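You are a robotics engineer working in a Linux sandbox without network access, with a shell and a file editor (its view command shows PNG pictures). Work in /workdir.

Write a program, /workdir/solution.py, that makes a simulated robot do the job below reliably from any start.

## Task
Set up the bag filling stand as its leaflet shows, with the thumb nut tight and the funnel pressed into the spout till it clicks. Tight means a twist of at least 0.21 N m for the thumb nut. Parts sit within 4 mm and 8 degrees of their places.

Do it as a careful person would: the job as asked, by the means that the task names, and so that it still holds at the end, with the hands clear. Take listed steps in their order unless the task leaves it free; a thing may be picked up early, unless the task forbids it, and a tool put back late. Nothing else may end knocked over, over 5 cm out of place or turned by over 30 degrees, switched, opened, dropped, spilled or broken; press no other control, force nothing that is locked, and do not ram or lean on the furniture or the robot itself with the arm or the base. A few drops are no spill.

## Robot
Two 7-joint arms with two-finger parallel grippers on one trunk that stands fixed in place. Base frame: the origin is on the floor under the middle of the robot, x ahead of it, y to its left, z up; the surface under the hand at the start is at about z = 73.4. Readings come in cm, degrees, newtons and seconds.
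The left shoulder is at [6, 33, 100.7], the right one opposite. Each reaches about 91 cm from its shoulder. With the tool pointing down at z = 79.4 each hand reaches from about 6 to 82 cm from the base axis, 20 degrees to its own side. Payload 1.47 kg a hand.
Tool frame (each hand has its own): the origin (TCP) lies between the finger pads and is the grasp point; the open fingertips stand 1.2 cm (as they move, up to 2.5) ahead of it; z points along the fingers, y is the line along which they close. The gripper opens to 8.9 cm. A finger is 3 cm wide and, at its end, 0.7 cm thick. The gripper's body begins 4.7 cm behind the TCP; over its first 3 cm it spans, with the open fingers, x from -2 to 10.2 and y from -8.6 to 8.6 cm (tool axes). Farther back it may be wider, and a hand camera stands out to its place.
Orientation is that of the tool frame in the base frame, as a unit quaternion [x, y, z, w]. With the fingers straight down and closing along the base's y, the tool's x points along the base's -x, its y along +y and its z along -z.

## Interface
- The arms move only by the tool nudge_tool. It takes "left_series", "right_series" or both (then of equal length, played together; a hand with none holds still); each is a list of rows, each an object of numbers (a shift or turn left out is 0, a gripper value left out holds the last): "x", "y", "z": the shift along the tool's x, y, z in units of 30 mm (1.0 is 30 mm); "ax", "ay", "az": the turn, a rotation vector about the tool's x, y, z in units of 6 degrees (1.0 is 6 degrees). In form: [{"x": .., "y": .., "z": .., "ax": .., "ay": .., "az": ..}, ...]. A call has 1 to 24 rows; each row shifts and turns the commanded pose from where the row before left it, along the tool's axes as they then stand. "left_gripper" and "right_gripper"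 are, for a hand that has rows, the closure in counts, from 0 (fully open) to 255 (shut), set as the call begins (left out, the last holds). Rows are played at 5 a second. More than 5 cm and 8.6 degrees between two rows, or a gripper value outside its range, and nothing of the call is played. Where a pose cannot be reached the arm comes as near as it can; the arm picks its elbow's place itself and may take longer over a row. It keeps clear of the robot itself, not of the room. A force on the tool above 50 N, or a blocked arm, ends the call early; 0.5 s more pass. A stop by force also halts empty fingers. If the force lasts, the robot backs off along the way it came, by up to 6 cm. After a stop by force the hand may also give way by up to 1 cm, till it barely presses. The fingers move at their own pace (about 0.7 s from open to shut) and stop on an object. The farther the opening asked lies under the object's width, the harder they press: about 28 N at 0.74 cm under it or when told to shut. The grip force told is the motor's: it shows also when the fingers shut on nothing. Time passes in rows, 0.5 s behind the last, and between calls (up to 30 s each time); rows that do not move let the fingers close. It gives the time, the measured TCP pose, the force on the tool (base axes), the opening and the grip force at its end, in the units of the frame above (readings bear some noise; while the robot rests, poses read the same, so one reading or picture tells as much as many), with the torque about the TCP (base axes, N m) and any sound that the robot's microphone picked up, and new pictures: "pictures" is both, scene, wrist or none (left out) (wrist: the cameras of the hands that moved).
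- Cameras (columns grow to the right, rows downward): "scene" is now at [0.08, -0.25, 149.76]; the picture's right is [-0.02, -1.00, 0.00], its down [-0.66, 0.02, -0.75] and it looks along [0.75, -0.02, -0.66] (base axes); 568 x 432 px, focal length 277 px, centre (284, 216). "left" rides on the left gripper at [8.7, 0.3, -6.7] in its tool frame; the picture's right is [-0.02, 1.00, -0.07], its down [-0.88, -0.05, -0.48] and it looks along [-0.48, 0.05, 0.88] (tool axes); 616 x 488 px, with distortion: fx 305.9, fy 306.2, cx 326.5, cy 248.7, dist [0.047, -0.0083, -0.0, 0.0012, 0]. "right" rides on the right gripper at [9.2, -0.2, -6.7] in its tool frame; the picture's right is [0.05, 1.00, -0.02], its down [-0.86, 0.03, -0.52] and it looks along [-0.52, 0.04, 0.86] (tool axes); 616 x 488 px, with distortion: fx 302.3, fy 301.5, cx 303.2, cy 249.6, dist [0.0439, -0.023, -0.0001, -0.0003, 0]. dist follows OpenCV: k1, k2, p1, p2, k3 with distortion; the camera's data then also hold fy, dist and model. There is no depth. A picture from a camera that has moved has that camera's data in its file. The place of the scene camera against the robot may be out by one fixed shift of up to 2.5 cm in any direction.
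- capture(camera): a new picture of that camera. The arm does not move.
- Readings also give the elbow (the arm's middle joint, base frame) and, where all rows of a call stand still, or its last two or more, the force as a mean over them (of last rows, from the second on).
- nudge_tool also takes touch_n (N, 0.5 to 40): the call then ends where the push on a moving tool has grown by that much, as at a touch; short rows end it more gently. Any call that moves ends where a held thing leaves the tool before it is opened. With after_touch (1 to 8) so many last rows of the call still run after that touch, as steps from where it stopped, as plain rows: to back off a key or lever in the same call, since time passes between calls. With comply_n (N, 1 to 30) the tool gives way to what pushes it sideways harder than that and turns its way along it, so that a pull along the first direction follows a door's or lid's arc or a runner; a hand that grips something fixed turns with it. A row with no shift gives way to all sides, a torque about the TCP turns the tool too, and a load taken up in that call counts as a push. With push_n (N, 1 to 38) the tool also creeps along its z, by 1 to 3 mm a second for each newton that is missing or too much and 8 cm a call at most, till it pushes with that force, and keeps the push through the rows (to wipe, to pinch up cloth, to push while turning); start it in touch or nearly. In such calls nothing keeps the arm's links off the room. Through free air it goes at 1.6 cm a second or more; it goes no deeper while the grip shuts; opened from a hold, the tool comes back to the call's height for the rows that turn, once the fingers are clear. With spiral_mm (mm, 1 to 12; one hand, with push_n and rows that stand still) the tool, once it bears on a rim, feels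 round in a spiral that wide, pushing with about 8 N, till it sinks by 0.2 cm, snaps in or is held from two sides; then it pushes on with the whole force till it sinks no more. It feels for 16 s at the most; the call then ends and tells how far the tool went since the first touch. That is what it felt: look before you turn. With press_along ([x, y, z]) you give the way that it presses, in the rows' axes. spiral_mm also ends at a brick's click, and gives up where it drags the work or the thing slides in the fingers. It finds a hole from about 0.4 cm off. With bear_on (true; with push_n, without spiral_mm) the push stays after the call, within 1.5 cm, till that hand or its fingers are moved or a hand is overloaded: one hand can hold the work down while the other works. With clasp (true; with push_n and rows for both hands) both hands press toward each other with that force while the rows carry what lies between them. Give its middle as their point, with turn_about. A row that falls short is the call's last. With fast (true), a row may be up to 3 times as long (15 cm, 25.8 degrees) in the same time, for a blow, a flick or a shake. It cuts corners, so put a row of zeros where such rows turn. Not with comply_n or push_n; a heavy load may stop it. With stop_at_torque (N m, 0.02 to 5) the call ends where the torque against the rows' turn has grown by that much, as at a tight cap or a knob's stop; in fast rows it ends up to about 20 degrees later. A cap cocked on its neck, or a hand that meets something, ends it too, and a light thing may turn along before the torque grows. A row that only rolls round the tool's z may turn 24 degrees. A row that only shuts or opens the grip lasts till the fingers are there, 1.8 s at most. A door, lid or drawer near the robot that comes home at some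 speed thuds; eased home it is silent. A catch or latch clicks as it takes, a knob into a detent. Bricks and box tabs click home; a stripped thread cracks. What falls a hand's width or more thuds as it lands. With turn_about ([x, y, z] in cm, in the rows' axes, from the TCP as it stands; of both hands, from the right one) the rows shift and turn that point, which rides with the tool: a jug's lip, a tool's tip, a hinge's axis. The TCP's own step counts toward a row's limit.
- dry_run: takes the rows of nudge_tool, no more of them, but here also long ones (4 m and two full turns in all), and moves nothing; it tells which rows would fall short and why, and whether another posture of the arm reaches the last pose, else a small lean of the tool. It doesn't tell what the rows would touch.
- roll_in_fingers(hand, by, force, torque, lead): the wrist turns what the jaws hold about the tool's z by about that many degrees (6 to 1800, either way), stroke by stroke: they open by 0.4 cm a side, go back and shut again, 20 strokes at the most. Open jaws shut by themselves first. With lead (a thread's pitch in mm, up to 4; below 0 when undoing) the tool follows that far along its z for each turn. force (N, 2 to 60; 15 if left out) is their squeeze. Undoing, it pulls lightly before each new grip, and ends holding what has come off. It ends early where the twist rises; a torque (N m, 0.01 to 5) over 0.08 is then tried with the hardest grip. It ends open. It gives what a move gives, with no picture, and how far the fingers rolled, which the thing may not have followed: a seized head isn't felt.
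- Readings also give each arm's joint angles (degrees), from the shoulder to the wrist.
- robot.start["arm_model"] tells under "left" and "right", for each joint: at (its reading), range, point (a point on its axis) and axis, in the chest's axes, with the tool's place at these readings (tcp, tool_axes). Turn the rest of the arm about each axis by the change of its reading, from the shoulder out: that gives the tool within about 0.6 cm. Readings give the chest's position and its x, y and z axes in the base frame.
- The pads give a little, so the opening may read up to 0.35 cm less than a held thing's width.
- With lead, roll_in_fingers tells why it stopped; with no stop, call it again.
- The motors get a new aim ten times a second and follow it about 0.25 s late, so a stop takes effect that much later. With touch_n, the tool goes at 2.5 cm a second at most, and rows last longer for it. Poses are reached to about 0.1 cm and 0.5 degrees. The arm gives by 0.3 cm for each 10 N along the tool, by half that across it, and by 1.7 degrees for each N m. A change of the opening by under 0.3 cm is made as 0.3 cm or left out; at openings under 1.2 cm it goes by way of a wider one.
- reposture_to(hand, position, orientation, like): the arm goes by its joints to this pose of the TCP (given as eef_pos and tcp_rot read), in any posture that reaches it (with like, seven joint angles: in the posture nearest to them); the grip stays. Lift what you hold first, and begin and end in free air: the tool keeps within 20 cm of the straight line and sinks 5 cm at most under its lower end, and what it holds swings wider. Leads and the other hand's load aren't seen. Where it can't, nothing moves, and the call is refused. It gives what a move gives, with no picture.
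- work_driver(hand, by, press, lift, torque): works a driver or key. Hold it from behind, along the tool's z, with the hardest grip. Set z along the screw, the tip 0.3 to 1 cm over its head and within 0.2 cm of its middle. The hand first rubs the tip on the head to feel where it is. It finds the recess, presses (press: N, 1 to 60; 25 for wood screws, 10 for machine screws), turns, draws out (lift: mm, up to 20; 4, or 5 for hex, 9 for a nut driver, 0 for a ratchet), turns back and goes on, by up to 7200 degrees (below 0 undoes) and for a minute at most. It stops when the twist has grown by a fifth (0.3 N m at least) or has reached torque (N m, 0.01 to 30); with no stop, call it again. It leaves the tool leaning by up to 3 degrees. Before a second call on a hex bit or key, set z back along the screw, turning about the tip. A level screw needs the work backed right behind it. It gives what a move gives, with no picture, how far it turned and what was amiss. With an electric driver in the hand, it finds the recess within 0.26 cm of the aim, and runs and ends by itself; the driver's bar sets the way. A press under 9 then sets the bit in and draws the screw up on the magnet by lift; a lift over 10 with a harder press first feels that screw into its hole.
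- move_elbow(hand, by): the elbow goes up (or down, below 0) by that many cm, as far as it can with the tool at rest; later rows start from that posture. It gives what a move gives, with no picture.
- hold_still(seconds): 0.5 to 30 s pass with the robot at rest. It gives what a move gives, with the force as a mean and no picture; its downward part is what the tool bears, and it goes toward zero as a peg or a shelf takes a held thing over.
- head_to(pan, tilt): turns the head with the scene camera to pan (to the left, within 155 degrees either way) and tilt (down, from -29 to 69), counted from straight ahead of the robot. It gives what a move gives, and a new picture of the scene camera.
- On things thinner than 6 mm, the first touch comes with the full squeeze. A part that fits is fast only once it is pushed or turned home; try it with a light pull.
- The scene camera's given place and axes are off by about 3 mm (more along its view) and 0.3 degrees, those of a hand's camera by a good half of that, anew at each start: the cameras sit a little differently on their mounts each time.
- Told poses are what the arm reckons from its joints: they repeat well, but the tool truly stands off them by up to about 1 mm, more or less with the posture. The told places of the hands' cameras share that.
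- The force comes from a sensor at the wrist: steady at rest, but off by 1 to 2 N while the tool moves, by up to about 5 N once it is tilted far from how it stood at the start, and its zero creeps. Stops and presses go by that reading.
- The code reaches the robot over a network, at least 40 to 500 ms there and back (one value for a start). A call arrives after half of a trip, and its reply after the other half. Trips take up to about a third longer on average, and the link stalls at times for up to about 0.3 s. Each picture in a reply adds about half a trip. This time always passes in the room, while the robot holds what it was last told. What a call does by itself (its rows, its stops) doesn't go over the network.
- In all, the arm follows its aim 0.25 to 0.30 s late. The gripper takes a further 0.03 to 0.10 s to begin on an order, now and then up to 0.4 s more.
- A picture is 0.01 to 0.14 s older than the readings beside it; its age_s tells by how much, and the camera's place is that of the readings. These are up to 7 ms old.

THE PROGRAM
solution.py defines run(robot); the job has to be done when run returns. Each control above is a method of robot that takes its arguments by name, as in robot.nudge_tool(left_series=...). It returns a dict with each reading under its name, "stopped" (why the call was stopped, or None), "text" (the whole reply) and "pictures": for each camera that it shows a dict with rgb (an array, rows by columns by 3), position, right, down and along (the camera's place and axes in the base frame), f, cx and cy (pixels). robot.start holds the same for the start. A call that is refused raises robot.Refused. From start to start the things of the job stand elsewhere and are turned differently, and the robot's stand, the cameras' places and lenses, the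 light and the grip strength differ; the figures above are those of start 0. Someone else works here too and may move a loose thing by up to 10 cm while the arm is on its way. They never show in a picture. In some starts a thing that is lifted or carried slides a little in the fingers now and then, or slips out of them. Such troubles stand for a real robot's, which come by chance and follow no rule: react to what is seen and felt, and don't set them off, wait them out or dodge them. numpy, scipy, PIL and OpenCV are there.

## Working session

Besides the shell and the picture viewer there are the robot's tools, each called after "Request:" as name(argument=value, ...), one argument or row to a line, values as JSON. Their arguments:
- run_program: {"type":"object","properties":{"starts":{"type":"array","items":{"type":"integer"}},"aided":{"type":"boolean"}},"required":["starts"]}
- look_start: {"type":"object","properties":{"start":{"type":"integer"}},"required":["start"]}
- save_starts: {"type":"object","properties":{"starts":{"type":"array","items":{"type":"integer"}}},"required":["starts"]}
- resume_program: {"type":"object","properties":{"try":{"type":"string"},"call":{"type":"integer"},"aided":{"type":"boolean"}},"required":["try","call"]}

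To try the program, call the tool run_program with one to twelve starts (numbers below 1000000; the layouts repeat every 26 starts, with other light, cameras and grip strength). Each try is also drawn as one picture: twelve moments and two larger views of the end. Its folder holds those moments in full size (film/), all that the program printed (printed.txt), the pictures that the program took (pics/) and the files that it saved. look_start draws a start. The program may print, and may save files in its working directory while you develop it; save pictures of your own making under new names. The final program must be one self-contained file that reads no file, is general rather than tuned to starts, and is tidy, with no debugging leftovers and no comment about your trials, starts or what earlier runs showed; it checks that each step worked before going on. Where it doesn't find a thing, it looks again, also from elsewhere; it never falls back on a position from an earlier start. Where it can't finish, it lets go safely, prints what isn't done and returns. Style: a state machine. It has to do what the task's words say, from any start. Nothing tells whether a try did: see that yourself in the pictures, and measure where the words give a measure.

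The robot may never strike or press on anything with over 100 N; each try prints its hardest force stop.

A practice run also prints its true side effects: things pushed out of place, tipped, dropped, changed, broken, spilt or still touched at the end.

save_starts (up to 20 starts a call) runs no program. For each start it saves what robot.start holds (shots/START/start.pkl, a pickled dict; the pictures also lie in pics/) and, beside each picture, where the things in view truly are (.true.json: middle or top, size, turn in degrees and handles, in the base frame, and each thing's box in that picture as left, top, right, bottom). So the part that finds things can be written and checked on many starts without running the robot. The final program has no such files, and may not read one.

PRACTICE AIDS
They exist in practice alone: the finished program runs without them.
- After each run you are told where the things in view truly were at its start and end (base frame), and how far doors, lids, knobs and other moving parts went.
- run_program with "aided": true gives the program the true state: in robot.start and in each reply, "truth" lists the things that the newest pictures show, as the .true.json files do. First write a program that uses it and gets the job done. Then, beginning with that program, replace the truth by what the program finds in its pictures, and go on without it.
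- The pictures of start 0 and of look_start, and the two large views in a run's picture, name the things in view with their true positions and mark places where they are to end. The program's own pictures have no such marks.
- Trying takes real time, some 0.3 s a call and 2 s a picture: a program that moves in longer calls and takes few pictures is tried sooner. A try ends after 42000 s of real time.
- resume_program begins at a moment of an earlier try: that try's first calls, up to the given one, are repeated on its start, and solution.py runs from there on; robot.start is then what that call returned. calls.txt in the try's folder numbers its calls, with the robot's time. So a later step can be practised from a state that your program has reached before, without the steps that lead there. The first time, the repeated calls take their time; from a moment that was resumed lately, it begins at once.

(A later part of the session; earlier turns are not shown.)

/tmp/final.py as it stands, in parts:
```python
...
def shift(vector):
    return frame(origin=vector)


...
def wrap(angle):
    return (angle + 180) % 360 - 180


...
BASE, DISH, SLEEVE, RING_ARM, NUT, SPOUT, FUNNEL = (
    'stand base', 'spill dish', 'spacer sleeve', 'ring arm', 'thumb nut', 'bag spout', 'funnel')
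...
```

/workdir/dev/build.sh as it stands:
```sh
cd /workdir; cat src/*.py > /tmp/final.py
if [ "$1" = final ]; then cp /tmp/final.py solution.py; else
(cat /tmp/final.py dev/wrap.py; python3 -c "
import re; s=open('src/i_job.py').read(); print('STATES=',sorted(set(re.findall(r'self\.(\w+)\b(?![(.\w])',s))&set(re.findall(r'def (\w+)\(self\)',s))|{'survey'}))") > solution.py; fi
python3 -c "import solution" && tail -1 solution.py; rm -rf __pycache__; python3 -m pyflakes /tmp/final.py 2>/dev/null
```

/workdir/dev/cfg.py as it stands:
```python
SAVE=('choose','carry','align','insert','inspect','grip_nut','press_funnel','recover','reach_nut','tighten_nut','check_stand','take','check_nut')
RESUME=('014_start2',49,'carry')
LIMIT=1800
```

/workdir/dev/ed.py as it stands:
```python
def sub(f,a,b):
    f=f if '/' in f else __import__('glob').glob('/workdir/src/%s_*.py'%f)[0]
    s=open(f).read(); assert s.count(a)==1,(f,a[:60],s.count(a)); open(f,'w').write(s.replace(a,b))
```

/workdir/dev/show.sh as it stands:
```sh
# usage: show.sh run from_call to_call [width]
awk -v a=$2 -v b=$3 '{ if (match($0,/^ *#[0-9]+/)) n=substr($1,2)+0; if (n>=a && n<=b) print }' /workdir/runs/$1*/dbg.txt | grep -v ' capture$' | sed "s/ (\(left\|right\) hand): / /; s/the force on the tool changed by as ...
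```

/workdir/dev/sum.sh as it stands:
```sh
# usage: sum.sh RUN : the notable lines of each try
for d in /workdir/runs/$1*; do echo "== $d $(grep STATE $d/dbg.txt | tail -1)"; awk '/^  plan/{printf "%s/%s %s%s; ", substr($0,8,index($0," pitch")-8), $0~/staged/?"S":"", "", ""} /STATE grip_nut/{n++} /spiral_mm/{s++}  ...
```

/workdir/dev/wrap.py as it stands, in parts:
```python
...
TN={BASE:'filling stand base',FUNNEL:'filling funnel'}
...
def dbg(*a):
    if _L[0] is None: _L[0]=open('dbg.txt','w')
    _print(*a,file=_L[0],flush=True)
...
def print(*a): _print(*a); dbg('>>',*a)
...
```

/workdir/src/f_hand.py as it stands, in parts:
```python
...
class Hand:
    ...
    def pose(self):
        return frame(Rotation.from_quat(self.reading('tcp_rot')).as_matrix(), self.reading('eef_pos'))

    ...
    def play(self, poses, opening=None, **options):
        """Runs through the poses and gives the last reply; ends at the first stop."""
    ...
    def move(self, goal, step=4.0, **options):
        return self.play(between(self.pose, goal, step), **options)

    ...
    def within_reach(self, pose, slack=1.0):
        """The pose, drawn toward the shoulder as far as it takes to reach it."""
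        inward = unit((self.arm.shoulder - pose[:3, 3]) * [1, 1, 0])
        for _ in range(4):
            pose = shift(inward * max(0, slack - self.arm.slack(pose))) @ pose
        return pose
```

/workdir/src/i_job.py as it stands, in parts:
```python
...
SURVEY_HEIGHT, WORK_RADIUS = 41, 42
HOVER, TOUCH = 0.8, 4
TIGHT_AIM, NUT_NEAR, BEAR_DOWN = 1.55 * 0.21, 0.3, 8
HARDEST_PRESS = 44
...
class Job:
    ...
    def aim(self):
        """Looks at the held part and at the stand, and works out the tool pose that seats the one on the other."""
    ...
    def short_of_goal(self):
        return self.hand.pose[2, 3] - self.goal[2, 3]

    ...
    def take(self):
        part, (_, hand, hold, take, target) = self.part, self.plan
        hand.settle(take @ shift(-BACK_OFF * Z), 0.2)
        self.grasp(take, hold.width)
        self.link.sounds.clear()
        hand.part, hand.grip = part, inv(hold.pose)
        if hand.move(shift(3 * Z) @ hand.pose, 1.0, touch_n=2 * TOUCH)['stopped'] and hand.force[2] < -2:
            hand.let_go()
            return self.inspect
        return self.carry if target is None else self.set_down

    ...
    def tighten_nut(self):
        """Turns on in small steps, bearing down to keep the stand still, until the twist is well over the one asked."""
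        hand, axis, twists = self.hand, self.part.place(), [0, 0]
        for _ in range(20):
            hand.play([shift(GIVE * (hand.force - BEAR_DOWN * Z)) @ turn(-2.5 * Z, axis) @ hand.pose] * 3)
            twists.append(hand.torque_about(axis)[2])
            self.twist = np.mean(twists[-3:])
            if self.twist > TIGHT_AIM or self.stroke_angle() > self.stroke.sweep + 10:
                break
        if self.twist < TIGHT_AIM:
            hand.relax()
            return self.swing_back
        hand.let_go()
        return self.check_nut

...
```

Request:
run_program(
  starts=[0,1,4,5],
  aided=true,
)

```text
start 0: the program ran to its end; ended at 532 s after 298 calls; force stops 0; side effects: none; picture: runs/019_start0/film.png
truly, at the start (base frame, cm): spill dish middle [65.5, 15.8, 74.7], turned 63.0 degrees; spacer sleeve middle [69.5, 5.2, 79.9], turned -119.0 degrees; ring arm middle [53.0, 7.8, 74.2], turned 168.0 degrees; bag spout middle [52.0, -21.5, 76.6], turned 6.0 degrees; thumb nut middle [49.9, -12.7, 74.1], turned 109.0 degrees; filling funnel middle [70.2, -33.0, 77.2], turned -30.0 degrees; terminal nut middle [72.0, -48.2, 82.1], turned -87.0 degrees; funnel rest middle [73.2, -27.3, 74.8], turned -81.0 degrees; burnt bar middle [55.8, -45.4, 75.1], turned -117.0 degrees; bar rest middle [55.8, -45.4, 74.0], turned -117.0 degrees; filling stand base middle [63.4, -5.7, 81.9], turned -114.0 degrees; new bar middle [72.6, -58.9, 80.8], turned -87.0 degrees; filling stand leaflet middle [87.8, -9.5, 85.7], turned -86.0 degrees; bag sealer middle [72.5, -62.7, 79.6], turned -87.0 degrees
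truly, at the end (base frame, cm): spill dish middle [61.6, -7.1, 75.9], turned 40.0 degrees; spacer sleeve middle [68.7, -10.4, 81.1], turned -90.0 degrees; ring arm middle [64.7, -8.5, 88.3], turned -116.0 degrees; bag spout middle [61.6, -7.0, 87.4], turned -6.0 degrees; thumb nut middle [68.8, -10.4, 89.8], turned -98.0 degrees; filling funnel middle [61.6, -7.0, 93.1], turned 19.0 degrees; burnt bar middle [55.8, -45.4, 75.1], turned -117.0 degrees; bar rest middle [55.8, -45.4, 74.0], turned -117.0 degrees; scrap tray middle [59.5, -73.4, 74.5], turned -75.0 degrees
The stand base is found.
Setback: the fingers did not close on the spill dish.
The spill dish is in its place.
The spacer sleeve is in its place.
The ring arm is in its place.
The thumb nut is in its place.
The thumb nut is tight at 0.37 N m.
The bag spout is in its place.
The funnel is in its place.
The funnel has clicked into the spout.
The bag filling stand is set up.

start 1: the program ran to its end; ended at 561 s after 314 calls; force stops 0; side effects: none; picture: runs/019_start1/film.png
truly, at the start (base frame, cm): spill dish middle [73.3, 7.0, 74.6], turned -69.0 degrees; spacer sleeve middle [65.1, -2.7, 79.9], turned -89.0 degrees; ring arm middle [47.3, -10.4, 74.1], turned -76.0 degrees; bag spout middle [60.2, 8.6, 76.5], turned 0.0 degrees; thumb nut middle [50.0, 1.2, 74.1], turned -86.0 degrees; filling funnel middle [58.9, -34.1, 76.5], turned -13.0 degrees; funnel rest middle [64.6, -25.8, 74.8], turned -97.0 degrees; filling stand base middle [65.5, -12.3, 81.9], turned -93.0 degrees; burnt bar middle [45.4, -48.2, 74.9], turned -47.0 degrees; bar rest middle [45.4, -48.2, 73.9], turned -47.0 degrees
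truly, at the end (base frame, cm): spill dish middle [63.4, -12.9, 75.8], turned -16.0 degrees; spacer sleeve middle [71.5, -13.6, 81.1], turned -105.0 degrees; ring arm middle [67.0, -13.2, 88.4], turned -95.0 degrees; bag spout middle [63.5, -12.9, 87.5], turned -19.0 degrees; thumb nut middle [71.5, -13.5, 89.9], turned 165.0 degrees; filling funnel middle [63.5, -12.9, 93.2], turned -142.0 degrees; burnt bar middle [45.4, -48.2, 74.9], turned -47.0 degrees; bar rest middle [45.4, -48.2, 73.9], turned -47.0 degrees; terminal nut middle [62.8, -56.4, 81.5], turned -97.0 degrees; new bar middle [61.6, -66.3, 80.2], turned -97.0 degrees; sealer press arm middle [59.2, -86.4, 99.0], turned to 100.0 degrees (shut 0.0, open 100.0); terminal nut middle [60.5, -76.2, 81.5], turned -97.0 degrees; scrap tray middle [49.1, -79.5, 74.4], turned -93.0 degrees; bag sealer middle [60.9, -69.8, 79.1], turned -97.0 degrees
truly, parts that move: sealer press arm turns from 0 (shut) to 100 (open) degrees: 100 at the start, 100 to 100 on the way, 100 at the end
The stand base is found.
The spill dish is in its place.
The spacer sleeve is in its place.
The ring arm is in its place.
The thumb nut is in its place.
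The thumb nut is tight at 0.37 N m.
The bag spout is in its place.
The funnel is in its place.
The funnel has clicked into the spout.
The bag filling stand is set up.

start 4: the program ran to its end; ended at 736 s after 354 calls; force stops 0; side effects: none; picture: runs/019_start4/film.png
truly, at the start (base frame, cm): spill dish middle [52.6, 34.7, 75.2], turned -90.0 degrees; spacer sleeve middle [63.2, 28.8, 80.4], turned -99.0 degrees; ring arm middle [44.2, 20.6, 74.7], turned 80.0 degrees; bag spout middle [68.9, 32.0, 77.1], turned 85.0 degrees; thumb nut middle [54.9, -8.8, 74.7], turned -64.0 degrees; filling funnel middle [50.2, 5.8, 77.7], turned -111.0 degrees; burnt bar middle [55.6, -26.8, 75.6], turned -130.0 degrees; bar rest middle [55.6, -26.8, 74.5], turned -130.0 degrees; funnel rest middle [70.9, -8.8, 75.4], turned -121.0 degrees; filling stand base middle [66.2, 14.0, 82.4], turned -93.0 degrees; terminal nut middle [74.7, -32.6, 81.7], turned -94.0 degrees
truly, at the end (base frame, cm): spill dish middle [63.9, 14.1, 76.4], turned -139.0 degrees; spacer sleeve middle [71.8, 13.7, 81.6], turned -100.0 degrees; ring arm middle [67.3, 14.0, 88.8], turned -94.0 degrees; bag spout middle [63.9, 14.2, 87.9], turned 49.0 degrees; thumb nut middle [71.7, 13.8, 90.2], turned -175.0 degrees; filling funnel middle [63.9, 14.2, 93.5], turned -69.0 degrees; sealer press arm middle [72.4, -61.3, 98.4], turned to 100.0 degrees (shut 0.0, open 100.0); scrap tray middle [62.8, -58.7, 75.0], turned -85.0 degrees
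truly, parts that move: sealer press arm turns from 0 (shut) to 100 (open) degrees: 100 at the start, 100 to 100 on the way, 100 at the end
The stand base is found.
The spill dish is in its place.
The spacer sleeve is in its place.
The ring arm is in its place.
The thumb nut is in its place.
The thumb nut is tight at 0.33 N m.
The bag spout is in its place.
The funnel is in its place.
The funnel has clicked into the spout.
The bag filling stand is set up.

start 5: the program ran to its end; ended at 620 s after 403 calls; force stops 0; side effects: none; picture: runs/019_start5/film.png
truly, at the start (base frame, cm): spill dish middle [62.8, 36.5, 74.7], turned 37.0 degrees; spacer sleeve middle [54.1, 24.9, 79.8], turned -111.0 degrees; ring arm middle [50.2, 34.1, 74.2], turned -157.0 degrees; bag spout middle [53.3, 10.7, 76.5], turned 160.0 degrees; thumb nut middle [65.4, 28.8, 74.1], turned 147.0 degrees; filling funnel middle [57.7, -3.7, 77.2], turned -72.0 degrees; burnt bar middle [56.1, -20.2, 75.1], turned -127.0 degrees; bar rest middle [56.1, -20.2, 74.0], turned -127.0 degrees; filling stand base middle [67.8, 11.4, 81.8], turned -100.0 degrees; funnel rest middle [69.9, -5.3, 74.8], turned -126.0 degrees; terminal nut middle [67.2, -24.5, 81.8], turned -75.0 degrees
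truly, at the end (base frame, cm): spill dish middle [66.3, 11.5, 75.9], turned 12.0 degrees; spacer sleeve middle [73.9, 10.5, 81.0], turned -114.0 degrees; ring arm middle [69.6, 11.0, 88.1], turned -97.0 degrees; bag spout middle [66.2, 11.4, 87.2], turned -144.0 degrees; thumb nut middle [74.0, 10.5, 89.5], turned -114.0 degrees; filling funnel middle [66.2, 11.4, 92.8], turned -18.0 degrees; scrap tray middle [61.6, -54.0, 74.5], turned -84.0 degrees; sealer press arm middle [75.4, -54.5, 99.8], turned to 100.0 degrees (shut 0.0, open 100.0)
truly, parts that move: sealer press arm turns from 0 (shut) to 100 (open) degrees: 100 at the start, 100 to 100 on the way, 100 at the end
The stand base is found.
Setback: the spill dish is not where it was.
The spill dish is in its place.
The spacer sleeve is in its place.
The ring arm is in its place.
The thumb nut is in its place.
The thumb nut is tight at 0.39 N m.
The bag spout is in its place.
The funnel is in its place.
The funnel has clicked into the spout.
The bag filling stand is set up.
```

```bash
cd /workdir; sh dev/sum.sh 019
```

```text
== /workdir/runs/019_start0 STATE check_stand call 293 real 714
dish 3.4 L/ ; spill dish 3.4 L/ ; spill dish 3.4 L/ ; sleeve 2.4 R/ ; ring arm 2.4 R/ ; nut 3.3 R/ ; spout 2.4 R/ ; funnel 0.0 R/ ; 
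 strokes 9 spirals 3  286:'snap'}
72:>> Setback: the fingers did not close on the spill dish.
== /workdir/runs/019_start1 STATE check_stand call 309 real 743
dish 3.6 L/ ; sleeve 2.2 R/ ; ring arm 2.0 R/ ; nut 2.3 R/ ; spout 2.6 R/ ; funnel 2.4 R/ ; 
 strokes 16 spirals 4  302:'snap'}
162:  locate False thumb nut like 0.22 thumb nut err [ 0.02 -0.02 -0.08] tilt 0.0/0 0.3s
== /workdir/runs/019_start4 STATE check_stand call 349 real 875
dish 3.3 L/ ; spill dish 3.3 L/ ; sleeve 2.4 L/ ; ring arm 0.2 R/S ; ring arm 2.4 L/ ; nut 2.3 L/ ; spout 2.4 L/ ; funnel 0.0 L/ ; 
 strokes 17 spirals 2  342:'snap'}
== /workdir/runs/019_start5 STATE check_stand call 398 real 836
dish 3.3 L/ ; spill dish 3.3 L/ ; sleeve 2.4 L/ ; ring arm 2.4 L/ ; nut 2.7 L/ ; spout 2.4 L/ ; funnel 0.0 L/ ; 
 strokes 26 spirals 3  390:'snap'}
67:  locate False spill dish like 0.02 spill dish err [-5.62 -2.51 -0.02] tilt 0.0/0 0.2s
68:  track False spill dish like 0.02 spill dish err [-5.62 -2.51 -0.02] tilt 0.0/0 0.2s
69:>> Setback: the spill dish is not where it was.
```

```bash
cd /workdir && cat > dev/basemove.py <<'E'
import re,sys,glob,json,numpy as np
# true base position over the pictures of a try
for d in sorted(glob.glob('/workdir/runs/%s*'%sys.argv[1])):
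    last=None; st=''; out=[]
    for l in open(d+'/dbg.txt'):
        if l.startswith('STATE'): st=l.split()[1]+'@'+l.split()[3]
        if l.startswith('BASE'):
            p=np.array(l.split()[1:],float)
            if last is None: last=p
            if np.hypot(*(p-last)[:2])>.25 or abs(p[2]-last[2])>2: out.append('%s %s'%(st,np.round(p-last,1))); last=p
    print(d[-12:],*out)
E
python3 - <<'E'
exec(open('/workdir/dev/ed.py').read())
sub('/workdir/dev/wrap.py',"    ex={k:","    if _T.get(TN[BASE],{}).get('n')==_N[0]: dbg('BASE',*_T[TN[BASE]]['centre'][:2],_T[TN[BASE]]['yaw'])\n    ex={k:")
sub('/workdir/dev/show.sh',"grep -v ' capture$'","grep -v ' capture$\\|^BASE'")
E
sh dev/show.sh 019_start0 44 78 190
```

```text
#44 t101 travel r rows20 {g: 0} [60.59 -3.63 95.75] F [0.0 -0.1 0.1] T [0.01 0.01 0.01] w 8.87 0.0  q [ 12  32  22  77 -12  73 -44]
calibrate None stand base like 0.69 stand base err [0.04 0.11 0.02] tilt 0.0/0 yaw -114.1/-114.0 2.6s scale 1.002 table 73.44
>> The stand base is found.
STATE choose call 45 real 177
plan spill dish 3.4 left pitch 15 yaw/lean -0.4876914727935507 [-15.     0.13   0.  ]  2.0s
STATE approach call 45 real 179
#46 t110 travel r rows18 {} [33.93 -57.05 104.85] F [0.0 0.2 -0.1] T [-0.03 0.0 0.01] w 8.87 0.1  q [-26 -21 -11 124  -4  77 -36]
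#47 t112 travel l rows0 REPOSTURE [34.19 57.11 104.7] F [0.0 0.0 -0.3] T [0.0 0.0 0.02] w 8.87 0.0  q [-38 -21  -1 124   0  76 -40]
#48 t116 travel l rows16 {g: 182} [65.6 21.79 88.47] F [0.2 0.1 -0.2] T [-0.03 0.04 -0.01] w 2.55 0.0  q [-10  31  19  91   5  57   3]
track True spill dish like 0.78 spill dish err [-0.02  0.12 -0.03] tilt 0.0/0 0.1s
#50 t118 travel l rows4 {g: 182} [65.62 21.68 81.46] F [0.3 0.0 -0.5] T [-0.03 0.06 -0.01] w 2.55 0.1  q [-11  37  20  95   3  48   2]
track True spill dish like 0.77 spill dish err [-0.05  0.13 -0.03] tilt 0.0/0 0.1s
STATE take call 51 real 191
#52 t120 move l rows5 {'touch_n': 4} [65.57 20.38 76.76] F [0.2 0.2 -0.5] T [-0.05 0.04 0.0] w 2.55 0.0 
#53 t121 move l rows1 {} [65.54 20.41 76.65] F [0.2 0.2 -0.5] T [-0.04 0.05 0.0] w 2.55 0.0 
#54 t122 set_opening l rows1 {g: 255} [65.5 20.41 76.64] F [0.1 0.08 -0.58] T [-0.02 0.02 0.0] w 0.0 22.7 
>> Setback: the fingers did not close on the spill dish.
STATE recover call 54 real 194
#55 t123 set_opening l rows1 {g: 212} [65.5 20.4 76.64] F [0.09 0.09 -0.64] T [-0.04 0.03 0.0] w 1.48 0.3 
#56 t125 move l rows5 {} [65.48 21.74 81.51] F [0.2 0.2 -0.6] T [-0.05 0.05 -0.01] w 1.48 0.0 
STATE choose call 56 real 196
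plan spill dish 3.4 left pitch 15 yaw/lean -30.97002922157247 [-12.86   7.72   0.  ]  1.7s
STATE approach call 56 real 198
#57 t129 travel l rows7 {g: 182} [68.39 20.98 88.44] F [0.0 0.2 -0.6] T [-0.04 0.02 0.01] w 2.49 0.0  q [ -9  44  24  69  -2  73 -20]
locate True spill dish like 0.84 spill dish err [ 0.06  0.24 -0.03] tilt 0.0/0 0.4s
track True spill dish like 0.84 spill dish err [ 0.06  0.24 -0.03] tilt 0.0/0 0.5s
STATE choose call 58 real 202
plan spill dish 3.4 left pitch 15 yaw/lean -46.450654437134475 [ 10.33 -10.87   0.  ]  0.6s
STATE approach call 58 real 203
#59 t132 travel l rows8 {g: 182} [69.42 16.94 88.55] F [0.6 0.7 -0.3] T [-0.09 0.08 0.01] w 2.49 0.1  q [  5  36  16  83 -27  57 -13]
track True spill dish like 0.72 spill dish err [ 0.05  0.24 -0.03] tilt 0.0/0 0.1s
#61 t134 travel l rows4 {g: 182} [69.3 17.11 81.42] F [0.3 0.5 -0.3] T [-0.06 0.05 0.0] w 2.49 0.1  q [  6  41  14  87 -30  49 -10]
track True spill dish like 0.77 spill dish err [ 0.04  0.2  -0.03] tilt 0.0/0 0.1s
STATE take call 62 real 208
#63 t137 move l rows5 {'touch_n': 4} [70.31 17.89 76.73] F [0.4 0.8 -0.3] T [-0.11 0.06 -0.01] w 2.49 0.0 
#64 t138 set_opening l rows1 {g: 255} [70.34 17.91 76.83] F [0.34 0.8 0.77] T [0.03 -0.09 -0.01] w 0.61 27.4 
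#65 t140 move l rows4 {'touch_n': 8} [70.37 17.93 79.77] F [0.4 0.5 -0.6] T [-0.08 0.05 0.0] w 0.61 27.0 
STATE carry call 65 real 213
held 0.54 d [-0.18  0.05  0.46] [-0.26  0.52 -0.22] spill dish err [ 0.13  0.49 -0.21] tilt 0.7/2 0.1s
#67 t144 travel l rows17 {} [57.06 -6.54 83.45] F [0.7 0.7 -0.7] T [-0.08 0.09 0.0] w 0.55 26.6  q [ 24  39  22  87 -36  53  -6]
STATE align call 67 real 219
held 0.59 d [0.08 0.06 0.09] [-2.08  1.68  0.08] spill dish err [ 0.24  0.22 -0.05] tilt 2.5/3 0.2s
track_stand True stand base like 0.57 stand base err [-0.02  0.13  0.02] tilt 0.0/0 yaw -114.3/-114.0 0.0s
#69 t146 move l rows4 {} [56.98 -6.36 79.64] F [0.6 0.5 -0.3] T [-0.08 0.09 0.01] w 0.55 26.6 
held 0.57 d [ 0.01  0.03 -0.01] [ 0.11  0.13 -0.  ] spill dish err [0.08 0.21 0.01] tilt 0.2/1 0.2s
track_stand True stand base like 0.53 stand base err [-0.    0.12  0.02] tilt 0.0/0 yaw -114.2/-114.0 0.0s
STATE insert call 70 real 223
#71 t148 move l rows6 {'touch_n': 4} [57.04 -6.39 78.42] F [1.1 0.8 0.0] T [-0.03 0.07 0.01] w 0.55 27.0 {'stopped': '6 TOUCH'}
#72 t150 set_opening l rows1 {g: 196} [56.99 -6.31 78.4] F [0.71 0.61 -0.27] T [-0.07 0.1 0.0] w 2.09 0.2 
#73 t151 move l rows6 {} [55.66 -7.06 83.17] F [0.5 0.5 -0.4] T [-0.07 0.07 -0.01] w 2.09 0.1 
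STATE inspect call 73 real 228
#75 t156 travel l rows17 {g: 0} [60.36 -3.37 89.33] F [0.0 0.4 -0.4] T [-0.07 0.0 -0.01] w 8.87 0.1  q [27 41 10 71 -7 68 68]
track_stand True stand base like 0.60 stand base err [0.06 0.14 0.02] tilt 0.0/0 yaw -113.9/-114.0 0.1s
seated True spill dish like 0.73 spill dish err [0.08 0.07 0.07] tilt 0.4/0 0.1s offset [-0.11 -0.14  0.1 ]
>> The spill dish is in its place.
STATE choose call 76 real 233
plan spacer sleeve 2.4 right pitch 20 yaw/lean 31.86333033728823 [ 10.56 -16.99   0.  ]  0.4s
STATE approach call 76 real 233
#77 t161 travel l rows20 {} [33.9 56.86 104.86] F [0.1 0.1 -0.3] T [-0.02 0.0 0.0] w 8.87 0.0  q [ -8 -24 -26 124 -10  78 -29]
#78 t167 travel r rows21 {g: 125} [67.91 4.24 97.85] F [0.0 -0.2 0.3] T [0.01 0.01 0.02] w 4.47 0.0  q [ 17  38  19  70 -15  54   6]
```

```bash
cd /workdir && grep -n 'STATE \(insert\|reach_nut\|tighten\|check_nut\|press\)' runs/019_start0/dbg.txt | cut -c1-60 | tr '\n' ';'; echo; grep 'turn_nut r\|tighten_nut r\|relax r' runs/019_start0/dbg.txt | sed "s/{'stop_at_torque': 0.15, //; s/, / /g" | cut -c5-130 | head -60
```

```text
108:STATE insert call 70 real 223;146:STATE insert call 90 real 255;196:STATE insert call 120 real 323;244:STATE insert call 148 real 393;261:STATE reach_nut call 157 real 411;363:STATE tighten_nut call 214 real 553;381:STATE check_nut call 231 real 596;416:STATE insert call 247 real 623;452:STATE insert call 265 real 657;464:STATE press_funnel call 271 real 669;
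#95 t205 relax r rows4 {} [68.53 -9.03 87.32] F [6.36 1.32 1.45] T [0.06 -0.53 -0.04] w 2.55 28.0 
#96 t207 relax r rows4 {} [68.53 -9.03 87.32] F [1.56 0.16 3.37] T [-0.01 -0.44 -0.03] w 2.55 27.7 
#97 t208 relax r rows4 {} [68.55 -9.11 87.34] F [1.44 0.66 2.9] T [0.09 -0.42 -0.02] w 2.55 28.6 
#98 t210 relax r rows4 {} [68.59 -9.1 87.34] F [1.02 0.58 1.57] T [0.02 -0.33 -0.03] w 2.55 27.7 
#99 t211 relax r rows4 {} [68.62 -9.09 87.34] F [0.19 0.31 1.03] T [-0.01 -0.24 -0.03] w 2.55 28.3 
#124 t259 relax r rows4 {} [68.84 -10.45 90.6] F [9.03 2.18 1.57] T [0.03 -0.11 -0.06] w 3.04 27.9 
#125 t261 relax r rows4 {} [68.85 -10.44 90.59] F [4.62 -0.36 2.43] T [0.01 -0.03 -0.02] w 3.04 27.8 
#126 t262 relax r rows4 {} [68.88 -10.41 90.58] F [0.9 -1.1 2.68] T [-0.03 0.06 0.01] w 3.04 27.7 
#127 t264 relax r rows4 {} [68.88 -10.41 90.58] F [2.27 -1.04 1.88] T [-0.01 0.0 0.0] w 3.04 27.8 
#128 t265 relax r rows4 {} [68.88 -10.41 90.58] F [3.07 -0.89 0.61] T [0.0 -0.02 0.0] w 3.04 27.7 
#129 t266 relax r rows4 {} [68.89 -10.4 90.59] F [0.7 -1.87 -1.15] T [-0.05 0.01 0.0] w 3.04 27.8 
#152 t300 relax r rows4 {} [68.68 -10.37 92.95] F [0.96 0.09 -1.37] T [0.02 0.05 0.01] w 2.93 27.8 
#165 t321 turn_nut r rows16 'fast': True} [68.79 -10.25 92.47] F [1.0 -1.6 3.0] T [0.0 0.03 0.04] w 2.93 27.9 
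#171 t331 turn_nut r rows16 'fast': True} [68.8 -10.33 92.47] F [1.3 1.3 2.7] T [0.0 0.19 0.04] w 2.87 27.5 
#177 t342 turn_nut r rows16 'fast': True} [68.74 -10.29 92.39] F [-0.8 -0.5 3.1] T [0.25 0.01 0.05] w 2.93 28.1 
#183 t352 turn_nut r rows16 'fast': True} [68.8 -10.39 92.28] F [-4.8 -1.6 3.9] T [0.0 0.01 0.05] w 2.93 27.7 
#189 t362 turn_nut r rows16 'fast': True} [68.8 -10.37 92.17] F [-4.7 -2.2 2.1] T [0.01 -0.02 0.05] w 2.93 27.8 
#196 t375 turn_nut r rows16 'fast': True} [68.82 -10.36 92.02] F [-3.8 -0.2 3.7] T [0.16 -0.04 0.05] w 2.93 27.5 
#202 t385 turn_nut r rows16 'fast': True} [68.78 -10.38 91.93] F [-3.5 -1.2 3.4] T [-0.03 -0.01 0.05] w 2.93 28.0 
#208 t398 turn_nut r rows24 'fast': False} [68.77 -10.39 92.0] F [-2.7 -0.2 3.1] T [-0.06 -0.04 0.05] w 2.93 27.6 
#209 t403 turn_nut r rows23 'fast': False} [68.81 -10.34 91.95] F [2.1 2.5 0.1] T [0.04 0.02 0.05] w 2.93 27.6 
#214 t413 turn_nut r rows24 'fast': False} [68.8 -10.43 91.97] F [-1.6 -1.4 0.9] T [0.07 0.17 -0.08] w 2.93 27.8 {'stopped': '
#215 t414 tighten_nut r rows3 {} [68.8 -10.43 91.97] F [-1.63 -1.37 3.96] T [-0.06 -0.21 0.13] w 2.93 27.8 
#216 t415 tighten_nut r rows3 {} [68.77 -10.44 92.0] F [1.59 -0.77 4.3] T [0.0 0.21 0.25] w 2.93 28.0 
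#217 t416 tighten_nut r rows3 {} [68.76 -10.44 91.99] F [-2.29 -2.23 7.57] T [0.07 0.32 0.19] w 2.87 28.1 
#218 t418 tighten_nut r rows3 {} [68.76 -10.44 91.99] F [0.66 -0.61 6.49] T [-0.06 -0.22 0.18] w 2.87 27.4 
#219 t419 tighten_nut r rows3 {} [68.76 -10.44 91.98] F [0.55 -0.59 6.54] T [0.09 0.04 0.31] w 2.87 28.3 
#220 t420 tighten_nut r rows3 {} [68.76 -10.44 91.98] F [-0.24 -0.96 7.72] T [0.01 -0.03 0.26] w 2.93 28.0 
#221 t421 tighten_nut r rows3 {} [68.75 -10.44 91.97] F [-0.03 -0.71 7.88] T [-0.19 -0.13 0.37] w 2.93 27.9 
#222 t423 tighten_nut r rows3 {} [68.75 -10.43 91.96] F [-0.06 -0.66 7.94] T [0.04 0.06 0.33] w 2.93 28.0 
#223 t424 tighten_nut r rows3 {} [68.75 -10.43 91.96] F [0.04 -0.66 7.83] T [0.26 0.15 0.33] w 2.93 27.8 
#224 t425 tighten_nut r rows3 {} [68.75 -10.42 91.95] F [0.39 -0.94 7.79] T [-0.1 -0.03 0.51] w 2.93 27.8 
#225 t426 relax r rows4 {} [68.75 -10.42 91.95] F [2.21 -0.1 3.96] T [0.37 0.11 0.23] w 2.93 27.6 
#226 t428 relax r rows4 {} [68.76 -10.42 91.95] F [3.39 0.58 1.63] T [-0.2 -0.07 0.34] w 2.93 27.9 
#227 t429 relax r rows4 {} [68.78 -10.4 91.93] F [0.95 1.1 1.64] T [0.19 0.09 0.0] w 2.93 28.0 
#228 t430 relax r rows4 {} [68.78 -10.41 91.93] F [1.11 2.3 1.98] T [-0.12 -0.1 0.31] w 2.93 28.0 
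#229 t432 relax r rows4 {} [68.78 -10.4 91.93] F [0.68 0.84 0.63] T [0.19 0.19 0.02] w 2.93 27.9 
#287 t511 relax r rows4 {} [61.64 -6.89 94.83] F [4.34 2.12 13.47] T [0.13 -0.1 0.02] w 1.04 0.1 
#288 t512 relax r rows4 {} [61.62 -6.91 94.87] F [2.51 1.4 8.22] T [0.1 -0.07 0.02] w 0.99 0.0 
#289 t514 relax r rows4 {} [61.6 -6.91 94.89] F [3.22 0.96 4.62] T [0.06 -0.03 0.03] w 0.99 0.0 
#290 t515 relax r rows4 {} [61.6 -6.92 94.91] F [2.7 1.11 2.49] T [0.07 0.03 0.01] w 0.99 0.2 
#291 t517 relax r rows4 {} [61.61 -6.92 94.93] F [1.01 0.09 1.96] T [0.05 0.01 0.02] w 0.99 0.0 
#292 t518 relax r rows4 {} [61.61 -6.93 94.93] F [0.92 0.08 0.61] T [0.02 0.04 0.01] w 0.99 0.1 
```

```bash
cd /workdir && sh dev/show.sh 019_start0 87 94 250;  sh dev/show.sh 019_start0 117 123 260; sh dev/show.sh 019_start0 147 151 260
```

```text
held 0.65 d [ 0.03  0.01 -0.01] [ 0.   -0.31 -0.03] spacer sleeve err [0.03 0.06 0.01] tilt 0.1/0 0.1s
track_stand True stand base like 0.65 stand base err [0.   0.11 0.02] tilt 0.0/0 yaw -114.1/-114.0 0.1s
#88 t179 move r rows4 {} [68.36 -8.09 103.98] F [-0.9 -0.4 0.4] T [0.01 -0.11 -0.02] w 2.55 28.2 
#89 t180 move r rows1 {} [68.26 -8.11 103.85] F [-0.8 -0.1 0.6] T [-0.03 -0.1 -0.02] w 2.55 28.4 
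held 0.63 d [ 0.02  0.   -0.01] [ 0.02 -0.04  0.02] spacer sleeve err [0.07 0.05 0.05] tilt 0.4/0 0.1s
track_stand True stand base like 0.70 stand base err [0.01 0.09 0.02] tilt 0.0/0 yaw -114.1/-114.0 0.1s
STATE insert call 90 real 255
#91 t185 move r rows24 {'touch_n': 4} [68.3 -8.08 96.72] F [0.0 -0.2 0.1] T [-0.05 -0.16 -0.01] w 2.55 27.8 
#92 t191 move r rows24 {'touch_n': 4} [68.3 -8.03 89.5] F [0.8 -0.9 0.5] T [-0.06 -0.26 0.0] w 2.55 28.2 {'stopped': '24 TOUCH'}
held 0.68 d [ 0.02  0.   -0.01] [ 0.05 -0.11  0.02] spacer sleeve err [0.14 0.13 0.12] tilt 0.2/0 0.1s
track_stand True stand base like 0.29 stand base err [0.02 0.06 0.02] tilt 0.0/0 yaw -114.2/-114.0 0.1s
#94 t204 insert r rows3 {'push_n': 7 'spiral_mm': 3} [68.63 -8.96 87.35] F [-0.44 -1.66 5.79] T [0.07 -0.27 -0.03] w 2.55 27.6 {'the right tool went since the first touch': [0.31 -0.92 -0.02]}
#117 t236 move r rows4 {} [68.85 -8.9 94.35] F [-0.1 0.3 -0.7] T [-0.06 -0.02 0.01] w 3.04 28.1 
#118 t237 move r rows1 {} [68.76 -8.92 94.2] F [0.3 0.0 -0.8] T [-0.02 0.02 0.02] w 3.04 27.9 
#119 t237 move r rows1 {} [68.74 -9.02 94.31] F [0.1 -0.1 -0.7] T [0.0 -0.01 0.02] w 3.04 27.3 
held 0.58 d [ 0.    0.01 -0.01] [-0.11 -0.14 -0.11] ring arm err [0.02 0.06 0.01] tilt 0.2/1 yaw -113.5/-114.0 0.2s
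track_stand True stand base like 0.00 stand base err [0.12 0.05 0.02] tilt 0.0/0 yaw -113.8/-114.0 0.0s
STATE insert call 120 real 323
#121 t241 move r rows14 {'touch_n': 4} [68.75 -8.97 91.75] F [-0.2 0.2 -0.3] T [-0.04 0.02 0.02] w 3.04 28.2 {'stopped': '11 TOUCH'}
held 0.57 d [-0. -0.  0.] [0.   0.08 0.02] ring arm err [0.03 0.11 0.05] tilt 0.1/1 yaw -113.5/-114.0 0.2s
track_stand True stand base like 0.00 stand base err [0.12 0.07 0.02] tilt 0.0/0 yaw -113.7/-114.0 0.0s
#123 t258 insert r rows3 {'push_n': 7 'spiral_mm': 3} [68.84 -10.02 90.65] F [-0.19 -0.43 5.74] T [0.05 -0.06 -0.08] w 3.04 27.6 {'the right tool went since the first touch': [0.08 -1.1 0.04]}
#147 t292 move r rows4 {} [68.72 -10.29 94.24] F [0.5 0.0 -0.5] T [-0.01 0.06 0.01] w 2.96 27.8 
held 0.77 d [-0.02  0.    0.02] [ 0.06 -0.26  0.2 ] thumb nut err [ 0.01  0.07 -0.04] tilt 0.4/1 0.1s
track_stand True stand base like 0.55 stand base err [0.06 0.03 0.02] tilt 0.0/0 yaw -115.7/-116.0 0.1s
STATE insert call 148 real 393
#149 t295 move r rows6 {'touch_n': 4} [68.73 -10.31 93.35] F [0.0 -0.1 -0.2] T [-0.01 0.04 0.02] w 2.96 27.9 {'stopped': '6 TOUCH'}
held 0.78 d [-0.02  0.    0.02] [ 0.03 -0.18  0.16] thumb nut err [ 0.01  0.05 -0.05] tilt 0.6/1 0.1s
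track_stand True stand base like 0.53 stand base err [0.05 0.05 0.02] tilt 0.0/0 yaw -115.8/-116.0 0.1s
#151 t298 insert r rows3 {'push_n': 7 'spiral_mm': 3} [68.68 -10.4 92.75] F [-1.75 -1.21 4.83] T [0.04 0.06 0.01] w 2.93 28.1 {'stopped': '3 it sank and bears again or is held from two sides' 'the right tool went since the first touch': [-0.09 -0.08 -0.62]}
```

```bash
cd /workdir && cat > dev/ins.sh <<'E'
for d in /workdir/runs/$1*; do echo "== $d"; awk '/^  plan/{p=$3; if ($2=="funnel") p=$2} /^STATE/{st=$2; if (st=="insert") printf "%s:",p; if (last=="insert") print ""; last=st} st=="insert" && /touch_n|spiral_mm/{ s=$0; sub(/.*} \[/,"",s); split(s,a,"]"); split(a[1],z,","); printf " %s%s", (/spiral_mm/?"SP":(/stopped/?"T":"")), z[3]; if (/first touch/) { sub(/.*first touch.: /,"",s); printf "%s%s",s,(/sank/?"sank":"")} }' $d/dbg.txt | tr '\n' ';' | sed 's/, / /g'; echo; done
E
sh dev/ins.sh 019; sh dev/show.sh 019_start1 95 102 200
```

```text
== /workdir/runs/019_start0
dish: T 78.42;sleeve:  96.72 T 89.5 SP 87.35[0.31 -0.92 -0.02]};arm: T 91.75 SP 90.65[0.08 -1.1 0.04]};nut: T 93.35 SP 92.75[-0.09 -0.08 -0.62]}sank;spout: T 91.97;funnel: T 98.0;
== /workdir/runs/019_start1
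dish: T 78.43 SP 77.79[0.07 -0.15 -0.63]}sank;sleeve:  96.83 T 92.0 SP 87.23[0.49 -0.93 -0.02]};arm: T 91.71 SP 90.59[-0.07 -0.04 -1.2]}sank;nut: T 93.37 SP 92.77[-0.1 -0.03 -0.64]}sank;spout: T 91.84;funnel: T 98.74;
== /workdir/runs/019_start4
dish: T 79.12 SP 78.37[0.0 0.2 -0.71]}sank;sleeve:  97.18  90.01 T 87.82;arm: T 91.02;nut: T 93.93 SP 93.21[-0.24 0.13 -0.73]}sank;spout: T 92.01;funnel: T 98.3;
== /workdir/runs/019_start5
dish: T 78.26;sleeve:  96.34  89.18 T 87.84 SP 87.2[0.19 0.01 -0.02]};arm: T 91.47 SP 90.43[-0.1 0.03 0.01]}sank;nut: T 92.91 SP 92.58[0.2 0.06 -0.47]}sank;spout: T 91.33;funnel: T 97.87;
#95 t216 travel r rows10 {g: 108} [50.71 -9.56 88.23] F [0.1 0.3 -0.1] T [-0.01 -0.01 0.0] w 5.08 0.0  q [  7   7  21 126  -8  37  20]
track True ring arm like 0.65 ring arm err [-0.03  0.07 -0.03] tilt 0.0/0 yaw -76.1/-76.0 0.1s
#97 t218 travel r rows4 {g: 108} [50.64 -9.41 81.16] F [-0.6 0.1 -0.3] T [0.03 -0.1 0.01] w 5.08 0.1  q [  9  16  18 128 -16  27  26]
track True ring arm like 0.62 ring arm err [-0.04  0.06 -0.03] tilt 0.0/0 yaw -76.0/-76.0 0.1s
STATE take call 98 real 301
#99 t221 move r rows5 {'touch_n': 4} [51.64 -9.29 76.26] F [-0.5 0.2 0.7] T [0.0 -0.08 0.01] w 5.08 0.0 
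#100 t222 set_opening r rows1 {g: 255} [51.62 -9.31 76.26] F [-0.27 0.06 0.62] T [-0.01 -0.03 0.02] w 3.07 28.0 
#101 t224 move r rows4 {'touch_n': 8} [51.65 -9.32 79.32] F [-0.3 0.2 -0.5] T [0.01 -0.07 0.0] w 3.07 27.5 
STATE carry call 101 real 306
held 0.53 d [-0.06 -0.03  0.  ] [-0.23  0.06  0.29] ring arm err [-0.04  0.04  0.03] tilt 0.3/0 yaw -76.4/-76.0 0.2s
locate False thumb nut like 0.22 thumb nut err [ 0.02 -0.02 -0.08] tilt 0.0/0 0.3s
```

```bash
cd /workdir && python3 - <<'E'
exec(open('dev/ed.py').read())
sub('i','''        for _ in range(4):
            hand.move(shift(-(self.short_of_goal() + 0.4) * Z) @ hand.pose, 0.3, touch_n=TOUCH)
            if self.short_of_goal() > home:
                self.aim()
            if self.short_of_goal() > home:
                hand.play([hand.pose] * 3, push_n=7, spiral_mm=3, press_along=(-hand.pose[2, :3]).tolist())
''','''        for attempt in range(5):
            hand.move(shift(-(self.short_of_goal() + 0.4) * Z) @ hand.pose, 0.3, touch_n=FIRM if attempt else TOUCH)
            if self.short_of_goal() > home:
                self.aim()
            if self.short_of_goal() > home and attempt:
                hand.play([hand.pose] * 3, push_n=FIRM, spiral_mm=3, press_along=(-hand.pose[2, :3]).tolist())
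''')
sub('i',"HOVER, TOUCH = 0.8, 4","HOVER, TOUCH, FIRM = 0.8, 4, 8")
sub('i',"touch_n=2 * TOUCH)","touch_n=FIRM)")
sub('i',"TIGHT_AIM, NUT_NEAR, BEAR_DOWN = 1.55 * 0.21, 0.3, 8","TIGHT_AIM, NUT_NEAR = 1.55 * 0.21, 0.3")
sub('i',"BEAR_DOWN * Z","FIRM * Z")
E
sh dev/build.sh >/dev/null
```

```text
(no output)
```

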